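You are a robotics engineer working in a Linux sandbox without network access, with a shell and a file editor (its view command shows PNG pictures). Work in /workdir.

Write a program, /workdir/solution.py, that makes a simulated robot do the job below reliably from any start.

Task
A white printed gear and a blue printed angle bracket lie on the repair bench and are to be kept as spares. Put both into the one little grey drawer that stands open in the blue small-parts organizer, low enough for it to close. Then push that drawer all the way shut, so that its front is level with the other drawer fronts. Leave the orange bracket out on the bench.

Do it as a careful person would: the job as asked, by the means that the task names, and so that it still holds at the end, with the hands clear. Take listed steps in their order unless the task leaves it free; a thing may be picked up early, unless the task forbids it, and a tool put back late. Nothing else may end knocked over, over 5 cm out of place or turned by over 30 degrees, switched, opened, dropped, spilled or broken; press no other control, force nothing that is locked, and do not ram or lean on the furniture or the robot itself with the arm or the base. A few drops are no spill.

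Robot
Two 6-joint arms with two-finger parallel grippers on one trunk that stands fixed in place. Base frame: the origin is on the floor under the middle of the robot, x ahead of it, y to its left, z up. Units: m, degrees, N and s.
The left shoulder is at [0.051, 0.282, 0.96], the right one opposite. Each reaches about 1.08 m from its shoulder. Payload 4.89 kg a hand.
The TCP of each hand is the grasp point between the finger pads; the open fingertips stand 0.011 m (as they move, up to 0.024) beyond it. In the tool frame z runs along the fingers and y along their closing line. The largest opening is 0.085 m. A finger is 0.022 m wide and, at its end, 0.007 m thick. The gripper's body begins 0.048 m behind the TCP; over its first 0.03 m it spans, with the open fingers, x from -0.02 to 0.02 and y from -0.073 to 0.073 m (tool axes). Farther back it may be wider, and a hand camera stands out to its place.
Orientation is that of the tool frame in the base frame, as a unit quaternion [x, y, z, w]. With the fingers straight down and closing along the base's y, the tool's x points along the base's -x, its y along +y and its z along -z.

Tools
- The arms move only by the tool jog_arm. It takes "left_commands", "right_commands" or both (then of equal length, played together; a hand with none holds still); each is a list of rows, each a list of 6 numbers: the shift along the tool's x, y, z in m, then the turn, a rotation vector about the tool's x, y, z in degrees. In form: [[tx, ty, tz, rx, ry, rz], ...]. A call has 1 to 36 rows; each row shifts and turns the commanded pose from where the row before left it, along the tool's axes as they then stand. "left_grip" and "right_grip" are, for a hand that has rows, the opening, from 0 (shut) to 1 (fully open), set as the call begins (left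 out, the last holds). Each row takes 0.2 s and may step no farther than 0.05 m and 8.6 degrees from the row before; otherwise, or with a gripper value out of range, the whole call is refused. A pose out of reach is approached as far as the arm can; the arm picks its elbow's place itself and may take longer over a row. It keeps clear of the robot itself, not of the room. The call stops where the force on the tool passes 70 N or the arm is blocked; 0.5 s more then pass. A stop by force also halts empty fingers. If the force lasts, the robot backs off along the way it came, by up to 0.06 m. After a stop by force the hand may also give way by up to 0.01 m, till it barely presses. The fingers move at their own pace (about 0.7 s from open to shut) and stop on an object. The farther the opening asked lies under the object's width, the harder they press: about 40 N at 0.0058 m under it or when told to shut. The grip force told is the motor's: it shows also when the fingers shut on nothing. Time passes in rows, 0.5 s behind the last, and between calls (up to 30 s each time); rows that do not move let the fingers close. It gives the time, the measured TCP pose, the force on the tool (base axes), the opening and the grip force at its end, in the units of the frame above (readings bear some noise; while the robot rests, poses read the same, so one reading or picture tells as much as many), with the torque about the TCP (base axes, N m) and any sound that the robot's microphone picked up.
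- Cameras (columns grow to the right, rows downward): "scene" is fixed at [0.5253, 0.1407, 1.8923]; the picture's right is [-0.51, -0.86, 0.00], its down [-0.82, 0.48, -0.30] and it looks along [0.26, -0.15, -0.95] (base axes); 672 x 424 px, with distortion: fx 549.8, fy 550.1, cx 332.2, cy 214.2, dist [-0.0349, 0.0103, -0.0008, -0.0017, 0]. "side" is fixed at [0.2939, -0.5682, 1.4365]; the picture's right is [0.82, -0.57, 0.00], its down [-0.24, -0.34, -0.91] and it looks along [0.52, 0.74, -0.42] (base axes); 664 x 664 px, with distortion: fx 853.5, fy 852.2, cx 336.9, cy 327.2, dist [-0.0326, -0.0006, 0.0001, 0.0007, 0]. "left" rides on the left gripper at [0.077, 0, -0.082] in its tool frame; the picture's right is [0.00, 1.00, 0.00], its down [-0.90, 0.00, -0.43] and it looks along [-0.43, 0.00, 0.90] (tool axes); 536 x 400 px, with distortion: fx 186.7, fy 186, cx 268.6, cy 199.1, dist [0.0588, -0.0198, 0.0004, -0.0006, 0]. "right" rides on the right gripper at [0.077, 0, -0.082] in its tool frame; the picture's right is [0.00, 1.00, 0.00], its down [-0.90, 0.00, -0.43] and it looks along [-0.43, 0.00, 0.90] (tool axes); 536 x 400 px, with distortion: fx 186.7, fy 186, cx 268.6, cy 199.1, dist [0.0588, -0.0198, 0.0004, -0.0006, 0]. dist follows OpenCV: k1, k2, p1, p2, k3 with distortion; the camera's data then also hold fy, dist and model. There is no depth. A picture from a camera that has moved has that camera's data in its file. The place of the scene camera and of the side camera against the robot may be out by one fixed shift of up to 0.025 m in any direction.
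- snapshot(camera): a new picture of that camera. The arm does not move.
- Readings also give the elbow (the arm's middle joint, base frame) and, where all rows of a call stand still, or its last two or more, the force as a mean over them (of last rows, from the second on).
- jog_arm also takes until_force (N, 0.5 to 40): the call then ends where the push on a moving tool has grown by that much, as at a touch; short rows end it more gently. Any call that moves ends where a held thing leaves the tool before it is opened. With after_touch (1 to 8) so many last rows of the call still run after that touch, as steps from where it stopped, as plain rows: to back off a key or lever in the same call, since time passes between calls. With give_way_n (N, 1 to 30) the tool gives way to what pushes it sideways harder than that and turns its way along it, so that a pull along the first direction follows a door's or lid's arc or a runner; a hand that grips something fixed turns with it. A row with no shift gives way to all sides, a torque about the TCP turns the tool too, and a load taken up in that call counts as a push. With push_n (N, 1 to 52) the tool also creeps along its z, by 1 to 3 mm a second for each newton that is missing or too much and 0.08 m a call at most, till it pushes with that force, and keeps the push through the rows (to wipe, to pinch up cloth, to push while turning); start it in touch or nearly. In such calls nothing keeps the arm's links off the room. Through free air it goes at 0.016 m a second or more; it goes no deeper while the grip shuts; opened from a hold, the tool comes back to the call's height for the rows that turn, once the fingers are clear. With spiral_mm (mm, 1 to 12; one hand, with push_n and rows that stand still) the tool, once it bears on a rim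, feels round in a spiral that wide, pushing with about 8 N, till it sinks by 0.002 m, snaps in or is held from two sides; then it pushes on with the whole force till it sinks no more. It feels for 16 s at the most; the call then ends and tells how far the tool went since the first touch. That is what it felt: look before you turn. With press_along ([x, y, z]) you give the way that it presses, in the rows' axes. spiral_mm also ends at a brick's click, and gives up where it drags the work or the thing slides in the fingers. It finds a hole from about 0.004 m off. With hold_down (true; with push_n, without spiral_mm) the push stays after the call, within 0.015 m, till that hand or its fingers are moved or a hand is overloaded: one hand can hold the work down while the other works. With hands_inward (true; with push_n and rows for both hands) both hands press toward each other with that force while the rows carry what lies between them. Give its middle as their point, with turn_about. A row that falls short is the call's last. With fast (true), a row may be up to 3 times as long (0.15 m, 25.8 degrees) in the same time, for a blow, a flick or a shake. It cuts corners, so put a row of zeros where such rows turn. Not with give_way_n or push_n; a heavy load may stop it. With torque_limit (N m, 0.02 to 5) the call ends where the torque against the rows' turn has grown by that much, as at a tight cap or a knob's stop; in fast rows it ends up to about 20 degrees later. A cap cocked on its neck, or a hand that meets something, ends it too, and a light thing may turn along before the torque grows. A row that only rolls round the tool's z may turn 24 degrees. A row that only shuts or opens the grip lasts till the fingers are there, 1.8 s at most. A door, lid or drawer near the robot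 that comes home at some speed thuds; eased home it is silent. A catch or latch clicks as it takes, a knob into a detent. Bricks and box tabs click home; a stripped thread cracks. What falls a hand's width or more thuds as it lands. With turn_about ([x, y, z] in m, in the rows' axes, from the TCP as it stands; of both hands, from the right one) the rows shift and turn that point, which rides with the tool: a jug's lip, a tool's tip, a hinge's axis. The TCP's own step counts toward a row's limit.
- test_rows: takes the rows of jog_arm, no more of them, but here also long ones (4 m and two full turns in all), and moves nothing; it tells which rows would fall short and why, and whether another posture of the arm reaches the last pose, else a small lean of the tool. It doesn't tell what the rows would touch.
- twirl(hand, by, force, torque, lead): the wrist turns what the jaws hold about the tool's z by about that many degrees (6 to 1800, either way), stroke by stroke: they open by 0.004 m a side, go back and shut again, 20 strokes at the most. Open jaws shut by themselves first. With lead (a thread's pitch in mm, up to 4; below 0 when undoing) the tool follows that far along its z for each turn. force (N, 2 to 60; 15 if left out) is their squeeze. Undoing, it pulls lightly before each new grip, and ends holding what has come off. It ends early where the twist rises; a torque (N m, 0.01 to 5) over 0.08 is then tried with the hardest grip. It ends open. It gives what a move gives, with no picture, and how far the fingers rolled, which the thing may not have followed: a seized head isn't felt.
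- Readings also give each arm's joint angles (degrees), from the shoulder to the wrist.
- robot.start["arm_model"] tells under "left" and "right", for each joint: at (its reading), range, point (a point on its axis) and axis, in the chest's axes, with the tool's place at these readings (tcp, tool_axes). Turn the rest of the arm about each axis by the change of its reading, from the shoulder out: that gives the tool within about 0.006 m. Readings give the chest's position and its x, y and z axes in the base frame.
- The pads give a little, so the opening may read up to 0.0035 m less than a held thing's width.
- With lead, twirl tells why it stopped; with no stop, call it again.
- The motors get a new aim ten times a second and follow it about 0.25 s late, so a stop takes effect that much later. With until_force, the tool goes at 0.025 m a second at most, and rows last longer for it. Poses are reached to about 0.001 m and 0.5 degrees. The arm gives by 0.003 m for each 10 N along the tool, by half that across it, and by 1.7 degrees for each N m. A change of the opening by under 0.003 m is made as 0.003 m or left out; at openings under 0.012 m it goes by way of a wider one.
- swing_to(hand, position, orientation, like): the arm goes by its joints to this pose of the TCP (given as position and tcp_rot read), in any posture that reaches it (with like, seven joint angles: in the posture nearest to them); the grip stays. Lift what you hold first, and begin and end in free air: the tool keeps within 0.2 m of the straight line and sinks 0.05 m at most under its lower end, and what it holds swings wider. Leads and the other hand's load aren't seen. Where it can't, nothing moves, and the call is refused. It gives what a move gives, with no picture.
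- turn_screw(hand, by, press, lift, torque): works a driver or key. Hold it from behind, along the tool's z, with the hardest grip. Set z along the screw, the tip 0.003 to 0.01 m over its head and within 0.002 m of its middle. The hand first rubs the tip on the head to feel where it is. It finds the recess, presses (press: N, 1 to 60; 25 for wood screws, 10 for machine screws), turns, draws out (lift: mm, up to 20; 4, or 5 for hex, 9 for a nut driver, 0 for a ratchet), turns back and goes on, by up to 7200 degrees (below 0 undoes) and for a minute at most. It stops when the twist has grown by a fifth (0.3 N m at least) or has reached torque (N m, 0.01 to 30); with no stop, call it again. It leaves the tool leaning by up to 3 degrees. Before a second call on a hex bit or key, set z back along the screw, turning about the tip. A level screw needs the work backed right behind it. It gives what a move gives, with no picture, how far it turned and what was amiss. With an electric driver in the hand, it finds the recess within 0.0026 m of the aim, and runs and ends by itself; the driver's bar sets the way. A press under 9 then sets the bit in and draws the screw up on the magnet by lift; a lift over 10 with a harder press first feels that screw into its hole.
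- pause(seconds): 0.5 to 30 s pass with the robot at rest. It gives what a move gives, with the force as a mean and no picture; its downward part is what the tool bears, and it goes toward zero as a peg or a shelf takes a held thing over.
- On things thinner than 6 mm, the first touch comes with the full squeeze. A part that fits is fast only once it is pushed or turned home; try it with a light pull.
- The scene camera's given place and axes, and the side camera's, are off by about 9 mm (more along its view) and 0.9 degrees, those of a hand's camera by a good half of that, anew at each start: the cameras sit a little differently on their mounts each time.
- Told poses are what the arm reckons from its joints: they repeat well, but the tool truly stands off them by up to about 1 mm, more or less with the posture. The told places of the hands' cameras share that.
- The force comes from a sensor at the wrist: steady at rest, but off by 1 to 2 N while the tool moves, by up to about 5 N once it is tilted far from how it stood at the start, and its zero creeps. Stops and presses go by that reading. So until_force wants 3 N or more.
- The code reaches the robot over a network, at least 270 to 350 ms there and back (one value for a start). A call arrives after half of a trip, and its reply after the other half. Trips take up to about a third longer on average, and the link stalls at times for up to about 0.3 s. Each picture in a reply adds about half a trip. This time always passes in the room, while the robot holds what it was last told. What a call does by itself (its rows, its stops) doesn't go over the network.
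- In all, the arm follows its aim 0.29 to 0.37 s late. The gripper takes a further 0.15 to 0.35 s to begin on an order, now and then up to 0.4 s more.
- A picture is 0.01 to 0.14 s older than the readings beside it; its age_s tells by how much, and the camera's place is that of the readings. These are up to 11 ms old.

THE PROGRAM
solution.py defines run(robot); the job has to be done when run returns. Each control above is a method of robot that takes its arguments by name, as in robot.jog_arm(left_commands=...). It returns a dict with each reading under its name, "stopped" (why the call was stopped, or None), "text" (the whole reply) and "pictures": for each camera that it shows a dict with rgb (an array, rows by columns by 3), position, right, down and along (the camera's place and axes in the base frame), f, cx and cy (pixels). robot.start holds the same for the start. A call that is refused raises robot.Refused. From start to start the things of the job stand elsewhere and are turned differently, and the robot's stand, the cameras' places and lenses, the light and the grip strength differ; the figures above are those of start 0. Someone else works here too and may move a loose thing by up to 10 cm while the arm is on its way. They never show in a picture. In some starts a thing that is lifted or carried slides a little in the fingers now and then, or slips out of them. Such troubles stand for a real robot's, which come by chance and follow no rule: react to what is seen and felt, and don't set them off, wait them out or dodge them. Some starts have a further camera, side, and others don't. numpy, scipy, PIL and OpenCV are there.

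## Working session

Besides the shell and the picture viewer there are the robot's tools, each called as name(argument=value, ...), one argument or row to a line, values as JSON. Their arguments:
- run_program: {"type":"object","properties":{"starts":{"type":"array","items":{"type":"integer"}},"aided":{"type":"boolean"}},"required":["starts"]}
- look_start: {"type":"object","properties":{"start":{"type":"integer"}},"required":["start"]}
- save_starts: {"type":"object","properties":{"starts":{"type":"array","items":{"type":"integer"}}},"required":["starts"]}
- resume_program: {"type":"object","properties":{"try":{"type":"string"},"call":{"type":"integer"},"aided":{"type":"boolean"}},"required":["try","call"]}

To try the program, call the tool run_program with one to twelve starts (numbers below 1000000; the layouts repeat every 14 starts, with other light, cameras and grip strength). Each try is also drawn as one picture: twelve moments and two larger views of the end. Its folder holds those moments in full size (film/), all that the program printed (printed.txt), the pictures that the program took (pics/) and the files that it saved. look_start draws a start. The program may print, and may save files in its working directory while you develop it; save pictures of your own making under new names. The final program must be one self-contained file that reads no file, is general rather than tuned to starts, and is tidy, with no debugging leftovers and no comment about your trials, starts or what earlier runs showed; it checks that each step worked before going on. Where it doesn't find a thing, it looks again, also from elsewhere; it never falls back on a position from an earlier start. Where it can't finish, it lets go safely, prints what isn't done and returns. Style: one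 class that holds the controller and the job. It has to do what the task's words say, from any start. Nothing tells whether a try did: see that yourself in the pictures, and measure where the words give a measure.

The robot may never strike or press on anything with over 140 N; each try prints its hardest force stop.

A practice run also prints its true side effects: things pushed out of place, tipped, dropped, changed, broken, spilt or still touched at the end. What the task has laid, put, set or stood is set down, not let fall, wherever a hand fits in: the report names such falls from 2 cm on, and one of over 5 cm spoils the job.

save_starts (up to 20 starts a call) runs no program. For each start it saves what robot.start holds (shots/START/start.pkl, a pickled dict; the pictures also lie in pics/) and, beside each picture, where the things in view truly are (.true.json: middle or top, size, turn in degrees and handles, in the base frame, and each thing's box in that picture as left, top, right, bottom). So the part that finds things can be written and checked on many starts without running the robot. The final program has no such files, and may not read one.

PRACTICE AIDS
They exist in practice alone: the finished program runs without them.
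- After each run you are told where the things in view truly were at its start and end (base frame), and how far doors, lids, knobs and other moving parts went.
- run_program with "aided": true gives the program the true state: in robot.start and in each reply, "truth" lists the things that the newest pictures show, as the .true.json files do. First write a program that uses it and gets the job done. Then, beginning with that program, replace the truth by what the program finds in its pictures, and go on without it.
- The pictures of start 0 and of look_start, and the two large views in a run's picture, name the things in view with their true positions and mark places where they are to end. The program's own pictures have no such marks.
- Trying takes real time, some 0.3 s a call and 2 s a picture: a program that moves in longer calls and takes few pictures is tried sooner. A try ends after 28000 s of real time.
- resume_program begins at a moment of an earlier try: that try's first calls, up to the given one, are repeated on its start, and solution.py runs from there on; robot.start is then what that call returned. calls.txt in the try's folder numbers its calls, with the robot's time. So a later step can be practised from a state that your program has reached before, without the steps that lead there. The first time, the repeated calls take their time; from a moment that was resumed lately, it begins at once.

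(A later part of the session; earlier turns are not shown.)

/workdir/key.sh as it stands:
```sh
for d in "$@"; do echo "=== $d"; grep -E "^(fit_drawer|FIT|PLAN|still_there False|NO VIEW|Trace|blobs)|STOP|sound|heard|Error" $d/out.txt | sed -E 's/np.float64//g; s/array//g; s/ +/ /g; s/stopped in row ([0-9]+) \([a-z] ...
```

```bash
cd /workdir; W=165 bash key.sh runs/011_start4 runs/011_start13 | grep -E "^(===|FIT|PLAN|Trace|NO V|fit_dr)" | sed -E 's/(share [0-9.]+) .* err/\1 err/'
```

```text
=== runs/011_start4
Trace guess 0 [ 0.8497 0.1329 -0.3733]
Trace guess 1 [0.8511 0.1134 1.76 ]
Trace guess 2 [ 0.8603 0.1089 16.0866]
Trace guess 3 [ 0.8437 0.1446 -1.8667]
fit_drawer 1 True True share 0.90 err [ 0.0083 -0.0031 -0. -0.3218 -0. ] 0.3s
fit_drawer 4 True True share 0.92 err [ 0.0004 0.0003 0.0001 -0.0874 0.0004] 
FIT gear (0, ([0.6034, 0.0378, 0.9001]), 0, 'D', ([-0.2469, -0.1089, 0. ])) true [([0.603, 0.037, 0.909], 14.0, 0)] 0.6s
PLAN ('right', ([ 0.603, 0.038, 0.933, 30. , 0. ]), 0.018, (0.06), '->', ([-0.167, -0.009, 0.033]), 0, (0.0), (0.5)) 0.8s
fit_drawer 3 True True share 0.92 err [ 0.0012 -0.0014 0. 0.1271 -0.0001] 0.7s
FIT gear (0, ([0.6037, 0.0403, 0.9 ]), 0, 'D', ([-0.2478, -0.1037, 0. ])) true [([0.603, 0.04, 0.909], 11.0, 0)] 0.6s
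PLAN ('left', ([ 0.601, 0.042, 0.935, -30. , 10. ]), 0.018, (0.55), '->', ([ 0.083, -0. , 0.047]), 0, (25.0), (1.31)) 3.9s
FIT gear (0, ([0.674 , 0.1009, 0.9 ]), 0, 'D', ([-0.1774, -0.0433, 0. ])) true [([0.674, 0.101, 0.909], 11.0, 0)] 0.6s
PLAN ('left', ([ 0.671, 0.102, 0.935, -15. , 10. ]), 0.018, (0.55), '->', ([0.083, 0. , 0.047]), 0, (25.0), (1.31)) 4.1s
fit_drawer 3 False False share 0.77 err [ 0. -0.0014 0. 0.1271 0.0013] 0.2s
FIT gear (0, ([0.9412, 0.1437, 0.908 ]), 0, 'D', ([ 0.0912, -0.001 , 0.008 ])) true [([0.942, 0.143, 0.917], 25.0, 0)] 0.8s
FIT bracket (0, ([0.6988, 0.0004, 0.9 ]), 68, 'D', ([-0.1515, -0.1438, 0. ])) true [([0.698, 0.0, 0.918], 69.0, 0), ([0.62, -0.1, 0.918], 180.0, 0)] 0.3s
PLAN ('right', ([ 0.711, 0.023, 0.944, -21.519, 10. ]), 0.008, (0.12), '->', ([-0.172, 0.012, 0.044]), 60, (10.0), (0.51)) 0.5s
FIT bracket (0, ([0.725 , 0.0489, 0.9 ]), 80, 'D', ([-0.1253, -0.0954, 0. ])) true [([0.724, 0.048, 0.918], 80.0, 0), ([0.62, -0.1, 0.918], 180.0, 0)] 0.3s
PLAN ('left', ([ 0.731, 0.074, 0.945, -9.586, 15. ]), 0.008, (0.11), '->', ([0.036, 0.01 , 0.053]), 0, (15.0), (0.87)) 1.6s
fit_drawer 3 False False share 0.78 err [-0.0002 -0.0014 0. 0.1271 0.0014] 0.2s
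FIT bracket (0, ([0.8818, 0.1284, 0.908 ]), 92, 'D', ([ 0.0319, -0.0163, 0.008 ])) true [([0.883, 0.128, 0.926], 90.0, 0)] 0.2s
fit_drawer 2 True False share 0.93 err [ 0.0003 0. 0.0005 -0.1926 -0.0002] 0.
=== runs/011_start13
Trace guess 0 [ 0.6091 0.6576 46.4178]
Trace guess 1 [ 0.6061 0.6555 46.8475]
Trace guess 2 [ 0.6011 0.6592 46.2632]
Trace guess 3 [ 1.1927 -0.1353 38.8185]
fit_drawer 1 True True share 0.20 err [ 0.6362 -0.8304 0. -6.1815 0. ] 0.3s
fit_drawer 1 True True share 0.21 err [ 0.6362 -0.8504 0. -6.1815 0. ] 0.2s
fit_drawer 1 True True share 0.20 err [ 0.6362 -0.8104 0. -6.1815 0. ] 0.2s
fit_drawer 1 True True share 0.22 err [ 0.6162 -0.8304 0. -6.1815 0. ] 0.3s
fit_drawer 1 True True share 0.20 err [ 0.6162 -0.8504 0. -6.1815 0. ] 0.2s
fit_drawer 1 True True share 0.23 err [ 0.6162 -0.8104 0. -6.1815 0. ] 0.2s
fit_drawer 1 True True share 0.11 err [ 0.6562 -0.8304 0. -6.1815 0. ] 0.2s
fit_drawer 1 True True share 0.18 err [ 0.6562 -0.8504 0. -6.1815 0. ] 0.2s
fit_drawer 1 True True share 0.11 err [ 0.6562 -0.8104 0. -6.1815 0. ] 0.2s
Trace guess 4 [ 0.5994 0.6752 45.3333]
fit_drawer 1 True True share 0.85 err [-0.0006 0.0062 -0. -0.1211 0.0005] 0.2s
fit_drawer 4 True True share 0.88 err [-0.0003 -0.0007 0. 0.1482 0.0007] 0.9s
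FIT gear (0, ([0.5256, 0.5674, 0.9 ]), 0, 'D', ([-0.1267, -0.0157, 0. ])) true [([0.525, 0.568, 0.909], 158.0, 0)] 0.7s
PLAN None 0.1s
FIT bracket (0, ([0.4948, 0.4498, 0.9 ]), 47, 'D', ([-0.2318, -0.0768, 0. ])) true [([0.494, 0.449, 0.918], 46.0, 0), ([0.607, 0.325, 0.918], -135.0, 0)] 0.3s
PLAN ('right', ([ 0.501, 0.456, 0.932, 47.19 , 40. ]), 0.04, (3.69), '->', ([-0.209, -0.031, 0.032]), 20, (40.0), (1.08)) 0.5s
fit_drawer 3 True True share 0.93 err [-0.0043 -0.0088 -0. 0.2941 -0. ] 0.7s
FIT bracket (0, ([0.4947, 0.4499, 0.9 ]), 47, 'D', ([-0.2233, -0.0734, 0. ])) true [([0.494, 0.449, 0.918], 46.0, 0), ([0.607, 0.325, 0.918], -135.0, 0)] 0.3s
PLAN ('left', ([ 0.513, 0.469, 0.945, -42.898, 20. ]), 0.008, (0.45), '->', ([0.086, 0.01 , 0.056]), 0, (30.0), (1.22)) 3.2s
fit_drawer 3 False False share 0.76 err [ 0.0016 -0.0028 -0. 0.2941 -0.0085] 0.2
FIT bracket (0, ([0.6773, 0.7128, 0.908 ]), 138, 'D', ([ 0.0835, -0.0182, 0.008 ])) true [([0.675, 0.713, 0.926], 137.0, 0), ([0.607, 0.325, 0.918], -135.0, 0)] 0.3s
FIT gear (0, ([0.5257, 0.5679, 0.9 ]), 0, 'D', ([-0.1261, -0.0123, 0. ])) true [([0.525, 0.568, 0.909], 158.0, 0)] 0.6s
PLAN ('left', ([ 0.525, 0.567, 0.934, 30. , 5. ]), 0.018, (0.46), '->', ([0.033, 0.008, 0.042]), 0, (5.0), (7.76)) 8.4s
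fit_drawer 3 False False share 0.79 err [ 0.0018 -0.0026 -0. 0.2941 -0.0087] 0.2
FIT gear (0, ([0.6235, 0.6946, 0.908 ]), 0, 'D', ([0.0324, 0.0073, 0.008 ])) true [([0.624, 0.695, 0.917], 174.0, 0)] 0.8s
fit_drawer 2 True False share 0.95 err [-0.0009 -0.0012 -0.0001 0.0407 0.0005
fit_drawer 2 True False share 0.93 err [-0.0006 -0.0006 0. -0.0384 0.0001] 0.3s
```

View /workdir/runs/011_start4/film.png

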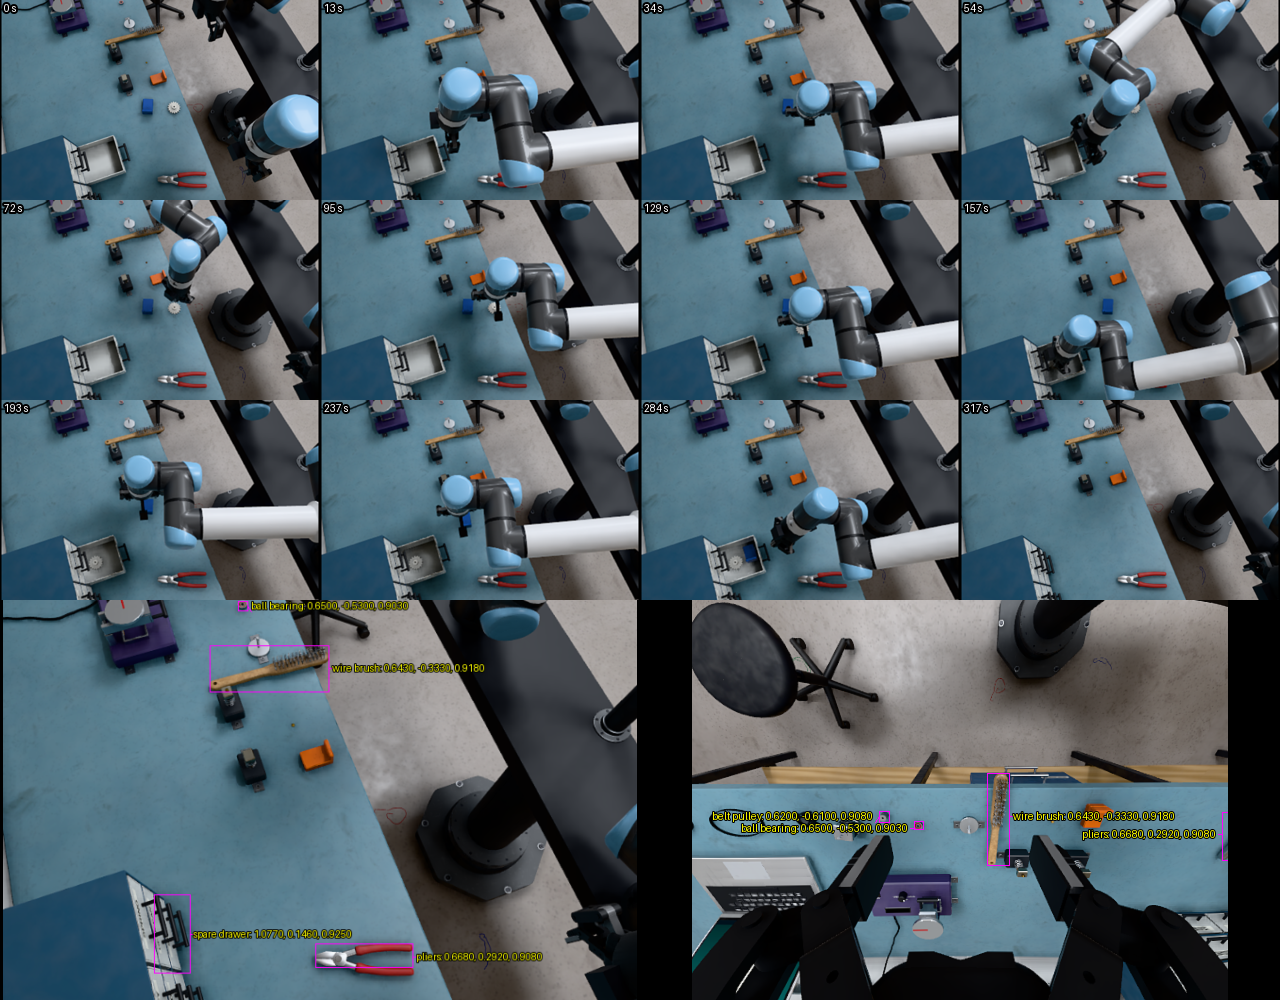

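```bash
cd /workdir && wc -l main.py && sed -n 1,400p main.py
```

```text
1137 main.py
"""Put the white gear and the blue bracket into the open drawer of the organizer, then shut it.

A hand pose is (x, y, z, yaw, tilt): the TCP, the heading of the fingers and their lean from straight down
toward that heading. The closing line stays level. The drawer is (x, y, z, yaw, out): a frame on the bench under
the middle of its front, with x into the organizer and z up, and how far it stands out.
"""
import functools
import heapq
import itertools
from types import SimpleNamespace

import cv2
import numpy as np
from scipy import ndimage
from scipy.optimize import least_squares
from scipy.spatial.transform import Rotation

HANDS = ("left", "right")
FULL_OPENING = 0.085
BENCH, CLUTTER = 0.9, 0.085

# The drawer, its handle and the case of the organizer.
HALF_WIDTH, WALL, DEPTH, BOTTOM, FLOOR, RIM, OPEN = 0.0655, 0.003, 0.22, 0.0053, 0.008, 0.0655, 0.13
BAR_OUT, BAR_HEIGHT, BAR_HALF, BAR_RADIUS, POST_SIDE, POST_RADIUS = 0.024, 0.027, 0.0335, 0.004, 0.0234, 0.003
ROW, COLUMN, CASE_TOP, CASE_SIDE, CASE_DEPTH = 0.07, 0.136, 0.215, 0.071, 0.2

# The gear and the bracket.
GEAR_RADIUS, GEAR_DISC, HUB_RADIUS, GEAR_HEIGHT, TEETH = 0.0248, 0.008, 0.009, 0.018, 16
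LENGTH, WIDTH, HEIGHT, PLATE, UPRIGHT, FILLET = 0.06, 0.04, 0.036, 0.016, 0.008, 0.003

# How far a fit may move the case (x, y, z, yaw), the drawer in it, and a hand camera on its mount (shift, turn).
CASE_DOUBT, SLIDE_DOUBT = np.array([0.1, 0.1, 0.0002, 10]), 0.02
MOUNT_DOUBT = np.array([0.003, 0.003, 0.006, 0.005, 0.005, 0.005])


def turn(axis, degrees):
    return Rotation.from_euler(axis, degrees, degrees=True).as_matrix()


def wrap(degrees):
    return (degrees + 180.0) % 360.0 - 180.0


def heading(vector):
    return np.degrees(np.arctan2(vector[..., 1], vector[..., 0]))


def apart(a, b):
    """Level distance."""
    return np.linalg.norm(np.asarray(a)[..., :2] - np.asarray(b)[..., :2], axis=-1)


def ramp(values, zero, one):
    return np.clip((values - zero) / (one - zero), 0, 1)


def lack(values, wanted, unit):
    """A cost that grows as the values fall short of what is wanted."""
    return (np.maximum(0, wanted - values) / unit) ** 2


def grid(*axes):
    return np.stack(np.meshgrid(*axes, indexing="ij"), -1).reshape(-1, len(axes)).astype(float)


def ring(radius, z, count):
    angle = np.linspace(0, 2 * np.pi, count, endpoint=False)
    return np.stack([radius * np.cos(angle), radius * np.sin(angle), np.full(count, z)], 1)


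def box_skin(low, high, step):
    """Points on the surface of a box."""
    points = grid(*[np.linspace(a, b, max(2, int(np.ceil((b - a) / step)) + 1)) for a, b in zip(low, high)])
    return points[(np.isclose(points, low) | np.isclose(points, high)).any(1)]


def ranked(costs, examine, limit=1500):
    """Yields (total cost, index, details), cheapest first; examine(index) gives the further cost and the details."""
    ready = []
    for index in np.argsort(costs)[:min(limit, np.isfinite(costs).sum())]:
        while ready and ready[0][0] <= costs[index]:
            yield heapq.heappop(ready)
        extra, details = examine(index)
        if np.isfinite(extra):
            heapq.heappush(ready, (costs[index] + extra, index, details))
    while ready:
        yield heapq.heappop(ready)


def tool_axes(poses):
    """Rotation matrices of hand poses, the tool's axes as columns."""
    yaw, tilt = np.radians(poses[..., 3]), np.radians(poses[..., 4])
    y = np.stack([-np.sin(yaw), np.cos(yaw), 0 * yaw], -1)
    z = np.stack([np.cos(yaw) * np.sin(tilt), np.sin(yaw) * np.sin(tilt), -np.cos(tilt)], -1)
    return np.stack([np.cross(y, z), y, z], -1)


def carried(poses, points):
    """Where points given in the tool frame are at these hand poses."""
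    return points @ np.swapaxes(tool_axes(poses), -1, -2) + poses[..., None, :3]


def tip_reach(opening):
    """How far the fingertips stand beyond the TCP."""
    return np.sqrt(0.0575 ** 2 - (opening / 2 - 0.0055) ** 2) - 0.0335


@functools.lru_cache(None)
def hand_skin(opening):
    """Points on the gripper, its camera and the wrist, in the tool frame."""
    w, tip = opening / 2, tip_reach(opening)
    coupler = np.linspace([w + 0.033, tip - 0.049], [0.062 + 0.09 * w, -0.064 - 0.54 * w], 9)
    finger = np.vstack([
        box_skin((-0.011, w, tip - 0.037), (0.011, w + 0.0075, tip), 0.008),
        box_skin((-0.011, w + 0.013, tip - 0.037), (0.011, w + 0.014, tip - 0.005), 0.008),
        box_skin((-0.0135, w + 0.014, tip - 0.049), (0.0135, w + 0.027, tip - 0.04), 0.009),
        [(x, y, z) for x in (-0.0135, -0.005, 0.005, 0.0135) for y, z in coupler],
        [(x, y, z) for x in (-0.0195, 0.0195) for y, z in np.linspace([w + 0.013, tip - 0.052], [0.02, -0.085], 9)]])
    camera = box_skin((-0.013,) * 3, (0.013,) * 3, 0.013) @ turn("y", -25).T + (0.083, 0, -0.095)
    stalk = np.linspace((0.037, 0, -0.111), (0.072, 0, -0.095), 5)
    body = [ring(0.039, z, 16) for z in np.arange(-0.09, -0.24, -0.018)]
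    side_box = box_skin((-0.053, -0.018, -0.123), (-0.038, 0.018, -0.079), 0.012)
    return np.vstack([finger, finger * (1, -1, 1), camera, stalk, side_box, *body])


def resting(corners, axes, grips):
    """A way to lie, with its grips: (point, closing axis, width, height of the fingertips over the ground, cost)."""
    up = axes[2]
    foot = (corners @ up).min()
    return SimpleNamespace(axes=axes, foot=foot, grips=[
        (point + up * (foot + height - up @ point), np.array(axis), width, cost)
        for point, axis, width, height, cost in grips])


def gear_model():
    """A toothed disc with a hub on top."""
    skin = np.vstack([ring(GEAR_RADIUS, 0, 32), ring(GEAR_RADIUS, GEAR_DISC, 32), ring(HUB_RADIUS, GEAR_HEIGHT, 16)])
    around = ring(1, 0, 24)[:12]
    rests = [resting(skin, np.eye(3), [((0, 0, 0), a, 2 * HUB_RADIUS, GEAR_DISC + 0.0015, 0) for a in around]),
             resting(skin, turn("x", 180), [((0, 0, 0), a, 2 * GEAR_RADIUS - 0.001, 0.009, 0) for a in around])]
    return SimpleNamespace(name="gear", colour="grey", corners=skin, skin=skin, inner=ring(0.017, GEAR_DISC, 24),
                           centre=np.array([0, 0, 0.0055]), rests=rests, tilt_scale=20)


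def bracket_model():
    """A plate along x with an upright wall at its +x end."""
    def skin(inset, step):
        plate = np.array([(-LENGTH / 2, -WIDTH / 2, 0), (LENGTH / 2, WIDTH / 2, PLATE)])
        wall = np.array([(LENGTH / 2 - UPRIGHT, -WIDTH / 2, 0), (LENGTH / 2, WIDTH / 2, HEIGHT)])
        return np.vstack([box_skin(low + inset, high - inset, step) for low, high in (plate, wall)])

    x, y, z = np.eye(3)
    corners, wall_x = skin(0, 1), (LENGTH - UPRIGHT) / 2
    upright = [((wall_x, side, 0), x, UPRIGHT, PLATE + 0.0025, 0) for side in (-0.006, 0, 0.006)]
    on_side = [((wall_x, 0, HEIGHT - 0.005), x, UPRIGHT, 0.02, 0.5), ((-0.005, 0, PLATE / 2), z, PLATE, 0.018, 0)]
    slope = np.degrees(np.arctan2(HEIGHT - PLATE, LENGTH - UPRIGHT))
    rests = [resting(corners, np.eye(3), upright + [((0.018, 0, 0), y, WIDTH, 0.008, 3)]),
             resting(corners, turn("x", 90), on_side),
             resting(corners, turn("x", -90), on_side),
             resting(corners, turn("y", 180 + slope), [((along, 0, PLATE / 2), y, WIDTH, 0.012, 0) for along in (0.005, 0.015)]),
             resting(corners, turn("y", 90), [((0, 0, PLATE / 2), z, PLATE, 0.04, 0)])]
    return SimpleNamespace(name="bracket", colour="blue", corners=corners, skin=skin(0, 0.008), core=skin(FILLET, 1),
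                           inner=skin(FILLET, 0.008), centre=np.array([0.0034, 0, 0.0103]), rests=rests, tilt_scale=50)


GEAR, BRACKET = gear_model(), bracket_model()


def placed(thing, part="skin"):
    """Points of a thing's model where the thing is."""
    return getattr(thing.model, part) @ thing.axes.T + thing.origin


def middle_of(thing):
    return thing.axes @ thing.model.centre + thing.origin


def in_hand(thing, pose):
    """The thing in the tool frame of a hand at this pose."""
    axes = tool_axes(pose)
    return SimpleNamespace(model=thing.model, axes=axes.T @ thing.axes, origin=axes.T @ (thing.origin - pose[:3]))


def settling(model, axes):
    """For a thing let go in these orientations: its lean from the nearest low way to lie, and how far it then sinks."""
    up = axes[..., 2, :]
    low = [rest for rest in model.rests if np.ptp(model.corners @ rest.axes[2]) < RIM - FLOOR - 0.01]
    lean = np.array([np.degrees(np.arccos(np.clip(up @ rest.axes[2], -1, 1))) for rest in low])
    height = np.array([model.centre @ rest.axes[2] - rest.foot for rest in low])
    return lean.min(0), up @ model.centre - (up @ model.corners.T).min(-1) - height[lean.argmin(0)]


def slid(drawer, out):
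    """The drawer in the same case, standing out by this much."""
    yaw, shift = np.radians(drawer[3]), drawer[4] - out
    return np.array([drawer[0] + shift * np.cos(yaw), drawer[1] + shift * np.sin(yaw), drawer[2], drawer[3], out])


def sample(image, pixels):
    """The image's values at these pixel positions, 0 outside it."""
    flat = pixels.reshape(-1, 2)
    padded = np.zeros(((len(flat) // 1024 + 1) * 1024, 2), np.float32)
    padded[:len(flat)] = flat
    values = cv2.remap(image, padded.reshape(-1, 1024, 2), None, cv2.INTER_LINEAR)
    return values.reshape(-1, *image.shape[2:])[:len(flat)].reshape(pixels.shape[:-1] + image.shape[2:])


def wide_parts(mask, width, margin):
    """The parts of a mask that are at least this many pixels wide, grown by a margin."""
    core = cv2.erode(mask.astype(np.uint8), np.ones((width, width), np.uint8))
    return cv2.dilate(core, np.ones((width + 2 * margin,) * 2, np.uint8)).astype(np.float32)


def make_view(camera, picture):
    """A picture with its camera's data, soft masks of the colours that matter, and what the black gripper leaves clear."""
    rgb = picture["rgb"].astype(np.float32)
    red, green, blue = np.moveaxis(np.log(cv2.GaussianBlur(rgb, (0, 0), 0.7) + 6), -1, 0)
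    cyan, deep, lit = green - red, blue - green, ramp(blue, 3.3, 3.7)
    neutral = ramp(cyan, 0.19, 0.11) * ramp(cyan, -0.3, -0.2)
    return SimpleNamespace(
        camera=camera, rgb=rgb, shade=np.log(rgb[..., 0] + 20), position=np.array(picture["position"]),
        axes=np.array([picture["right"], picture["down"], picture["along"]]).T,
        focus=np.array([picture["f"], picture.get("fy", picture["f"])]), centre=np.array([picture["cx"], picture["cy"]]),
        dist=np.array(picture.get("dist", np.zeros(5))), clear=1 - wide_parts(rgb.max(2) < 60, 15, 12),
        grey=neutral * ramp(green, 4.0, 4.4), dim_grey=neutral * lit,
        mat=ramp(cyan, 0.11, 0.19) * ramp(cyan, 0.55, 0.42) * ramp(deep, 0.24, 0.16) * lit,
        case=ramp(cyan, 0.36, 0.48) * ramp(deep, 0.08, 0.15) * ramp(deep, 0.48, 0.38) * lit,
        blue=ramp(deep, 0.26, 0.44) * ramp(cyan, -0.2, -0.05) * lit)


# Points round the open drawer, in its frame, with the colour that is to be seen there and a weight.
PATCHES = [("grey", 1.5, grid((0.005, 0.03, 0.055, 0.08), (-0.055, -0.02, 0.02, 0.055), (RIM - 0.008,))),
           ("mat", 0.8, grid((-0.09, -0.05), (-0.06, 0, 0.06), (0.01,))),
           ("mat", 0.8, grid((-0.02, 0.02, 0.06), (-0.115, -0.088, 0.088, 0.115), (0.035,))),
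           ("mat", 0.4, grid((0.07,), np.linspace(0.15, 0.45, 6), (0,))),
           ("grey", 0.6, grid((OPEN,), np.linspace(-0.052, 0.46, 12), (0.085, 0.19))),
           ("case", 1.0, grid((OPEN + 0.012, OPEN + 0.05), np.linspace(-0.06, 0.45, 12), (CASE_TOP,))),
           ("case", 0.5, grid((OPEN + 0.03, OPEN + 0.09, OPEN + 0.15), (-0.06, -0.02), (CASE_TOP,))),
           ("case", -0.7, grid((OPEN - 0.016,), np.linspace(-0.06, 0.45, 12), (CASE_TOP,)))]


class SparesJob:
    def __init__(self, robot):
        self.robot = robot
        self.state = robot.start
        self.fixed_cameras = [camera for camera in ("scene", "side") if camera in robot.start["pictures"]]
        self.mounts = {camera: np.zeros(6) for camera in (*self.fixed_cameras, *HANDS)}
        self.arms = {hand: self.measure_arm(hand) for hand in HANDS}
        self.calibrated = set()
        self.hand = None
        self.holding = False
        self.drawer = None
        self.clutter = None
        self.failed_grasps = []
        self.stowed = {}

    # ------------------------------------------------------------------ arm geometry

    def measure_arm(self, hand):
        model = {key: np.array(value) for key, value in self.robot.start["arm_model"][hand].items()}
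        point, across = model["point"], model["axis"][1]
        in_plane = point - np.outer(point @ across, across)
        position, axes = self.tcp(hand)
        view = make_view(hand, self.robot.start["pictures"][hand])
        return SimpleNamespace(
            base=point[0] + self.robot.start["chest position"], offset=(point[5] - point[0]) @ across,
            upper=np.linalg.norm(in_plane[3] - in_plane[1]), fore=np.linalg.norm(in_plane[4] - in_plane[3]),
            wrist=abs((point[6] - point[5]) @ model["axis"][5]), tool=(model["tcp"] - point[5]) @ model["tool_axes"][2],
            limits=model["range"], camera_place=axes.T @ (view.position - position), camera_axes=axes.T @ view.axes)

    def strain(self, hand, poses):
        """0 for a comfortable arm posture, growing toward the joints' ends, infinite out of reach."""
        arm = self.arms[hand]
        axes = tool_axes(poses)
        wrist = poses[..., :3] - arm.tool * axes[..., 2] - arm.base
        radius = np.maximum(np.hypot(wrist[..., 0], wrist[..., 1]), abs(arm.offset))
        azimuth = np.radians(heading(wrist)) - np.arcsin(arm.offset / radius)
        ahead = np.stack([np.cos(azimuth), np.sin(azimuth), 0 * azimuth], -1)
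        link = np.cross(axes[..., 2], np.cross((0, 0, 1), ahead))
        link /= np.linalg.norm(link, axis=-1, keepdims=True)
        wrist = wrist - arm.wrist * link
        out = (wrist * ahead).sum(-1)
        cosine = (out ** 2 + wrist[..., 2] ** 2 - arm.upper ** 2 - arm.fore ** 2) / (2 * arm.upper * arm.fore)
        elbow = np.degrees(np.arccos(np.clip(cosine, -1, 1)))
        roll = np.degrees(np.arccos(np.clip(-(link * axes[..., 0]).sum(-1), -1, 1)))
        possible = ((elbow > 12) & (elbow < arm.limits[3, 1] - 8) & (roll < arm.limits[6, 1] - 10) & (out > 0.08)
                    & (wrist[..., 2] + arm.base[2] > BENCH + 0.12))
        return np.where(possible, lack(elbow, 30, 12) + lack(140, elbow, 12) + (roll / 150) ** 4, np.inf)

    def bearing(self, hand, point):
        """The heading in which the arm stretches to reach this point."""
        arm = self.arms[hand]
        away = np.asarray(point)[:2] - arm.base[:2]
        return heading(away) - np.degrees(np.arcsin(np.clip(arm.offset / np.linalg.norm(away), -1, 1)))

    def unwound(self, hand, pose):
        """The pose with its yaw taken the way round that the wrist can turn."""
        bearing = self.bearing(hand, pose[:3] - self.arms[hand].tool * tool_axes(pose)[:, 2])
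        return np.array([*pose[:3], bearing + wrap(pose[3] - bearing), pose[4]])

    def nearest_first(self, point):
        return sorted(HANDS, key=lambda hand: apart(self.arms[hand].base, point))

    # ------------------------------------------------------------------ moving

    def tcp(self, hand):
        return np.array(self.state[f"{hand}_position"]), Rotation.from_quat(self.state[f"{hand}_tcp_rot"]).as_matrix()

    def pose(self):
        position, axes = self.tcp(self.hand)
        yaw = heading(axes[:, 1]) - 90
        return np.array([*position, yaw, np.degrees(np.arctan2(axes[:, 2] @ turn("z", yaw)[:, 0], -axes[2, 2]))])

    def width(self):
        return self.state[f"{self.hand}_width"]

    def short_of(self, pose):
        return np.linalg.norm(self.pose()[:3] - pose[:3])

    def route(self, stations, step):
        """Poses from the present one through the stations, straight but for a bow round the arm's own base."""
        poses, base = [self.pose()], self.arms[self.hand].base
        for station in stations:
            start, end = self.unwound(self.hand, poses[-1]), self.unwound(self.hand, np.asarray(station, float))
            change = end - start
            count = int(max(1, np.ceil(np.linalg.norm(change[:3]) / step), np.ceil(np.hypot(*change[3:]) / 7.5)))
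            leg = start + np.outer(np.arange(1, count + 1) / count, change)
            widen = np.maximum(1, min(0.35, apart(start, base), apart(end, base)) / apart(leg, base))
            leg[:, :2] = base[:2] + (leg[:, :2] - base[:2]) * widen[:, None]
            poses.extend(leg)
        return np.array(poses[1:])

    def jog(self, rows, opening=None, **options):
        if opening is not None:
            options[f"{self.hand}_grip"] = float(np.clip(opening / FULL_OPENING, 0, 1))
        self.state = self.robot.jog_arm(**{f"{self.hand}_commands": rows + [[0.0] * 6]}, **options)
        if self.holding and (self.width() < 0.003 or "left the tool" in (self.state["stopped"] or "")):
            self.holding = False

    def move(self, *stations, step=0.04, **options):
        """Go through the stations; True if the hand got to the last one."""
        poses = self.route(stations, step)
        for first in range(0, len(poses), 35):
            position, axes = self.tcp(self.hand)
            rows = []
            for pose in poses[first:first + 35]:
                shift = axes.T @ (pose[:3] - position)
                spin = Rotation.from_matrix(axes.T @ tool_axes(pose)).as_rotvec(degrees=True)
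                shift *= min(1, 0.049 / max(np.linalg.norm(shift), 1e-9))
                spin *= min(1, 8.5 / max(np.linalg.norm(spin), 1e-9))
                rows.append([*map(float, shift), *map(float, spin)])
                position, axes = position + axes @ shift, axes @ Rotation.from_rotvec(spin, degrees=True).as_matrix()
            self.jog(rows, **options)
            if self.state["stopped"] or self.short_of(pose) > 0.004:
                return False
        return True

    def grip(self, opening):
        self.jog([[0.0] * 6], opening)

    def ease(self, goal):
        """Go gently to the goal, slowing near it, but only as far as a touch. Returns how far short that is."""
        held = self.holding
        if self.short_of(goal) > 0.02:
            start, end = self.unwound(self.hand, self.pose()), self.unwound(self.hand, goal)
            self.move(end + (start - end) * 0.014 / self.short_of(goal), step=0.005, until_force=5)
        if self.holding == held:
            self.move(goal, step=0.0015, until_force=3.5)
        return self.short_of(goal)

    def travel(self, goal, held=None, opening=None):
        """Go to a pose in free air, keeping off the organizer and above what lies on the bench."""
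        if self.drawer is None:
            return self.move(goal, opening=opening)
        start = self.pose()
        skin = hand_skin(FULL_OPENING if held is None else round(self.width(), 3))
        skin = skin if held is None else np.vstack([skin, placed(held)])
        ends = carried(np.array([start, goal]), skin)
        wanted_gap = min(0.02, 0.9 * self.furniture_gap(ends).min())
        wanted_height = min(BENCH + CLUTTER + 0.005, ends[..., 2].min())

        def cost(stations):
            path = self.route(stations, 0.012)
            points = carried(path, skin)
            return (10 * np.linalg.norm(np.diff([start, *stations], axis=0)[:, :3], axis=1).sum()
                    + lack(self.furniture_gap(points).min(), wanted_gap, 0.002)
                    + lack(points[..., 2].min(), wanted_height, 0.004) + 50 * np.isinf(self.strain(self.hand, path)).any())

        inward = self.arms[self.hand].base[:2] - goal[:2]
        asides = [turn("z", self.drawer[3]) @ (-back, 0, up)
                  for back, up in ((0, 0.02), (0.03, 0), (0.06, 0.015), (0.11, 0.015), (0.17, 0.03), (0.06, 0.08), (0, 0.15))]
        asides += [(*share * inward, 0.04) for share in (0.2, 0.35)]
        ways = [[goal]]
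        for aside in np.pad(asides, ((0, 0), (0, 2))):
            ways += [[goal + aside, goal], [start + aside, goal], [start + aside, goal + aside, goal]]
        return self.move(*min(ways, key=cost), step=0.04 if held is None else 0.03, opening=opening)

    def park(self, hand):
        self.hand = hand
        base = self.arms[hand].base
```

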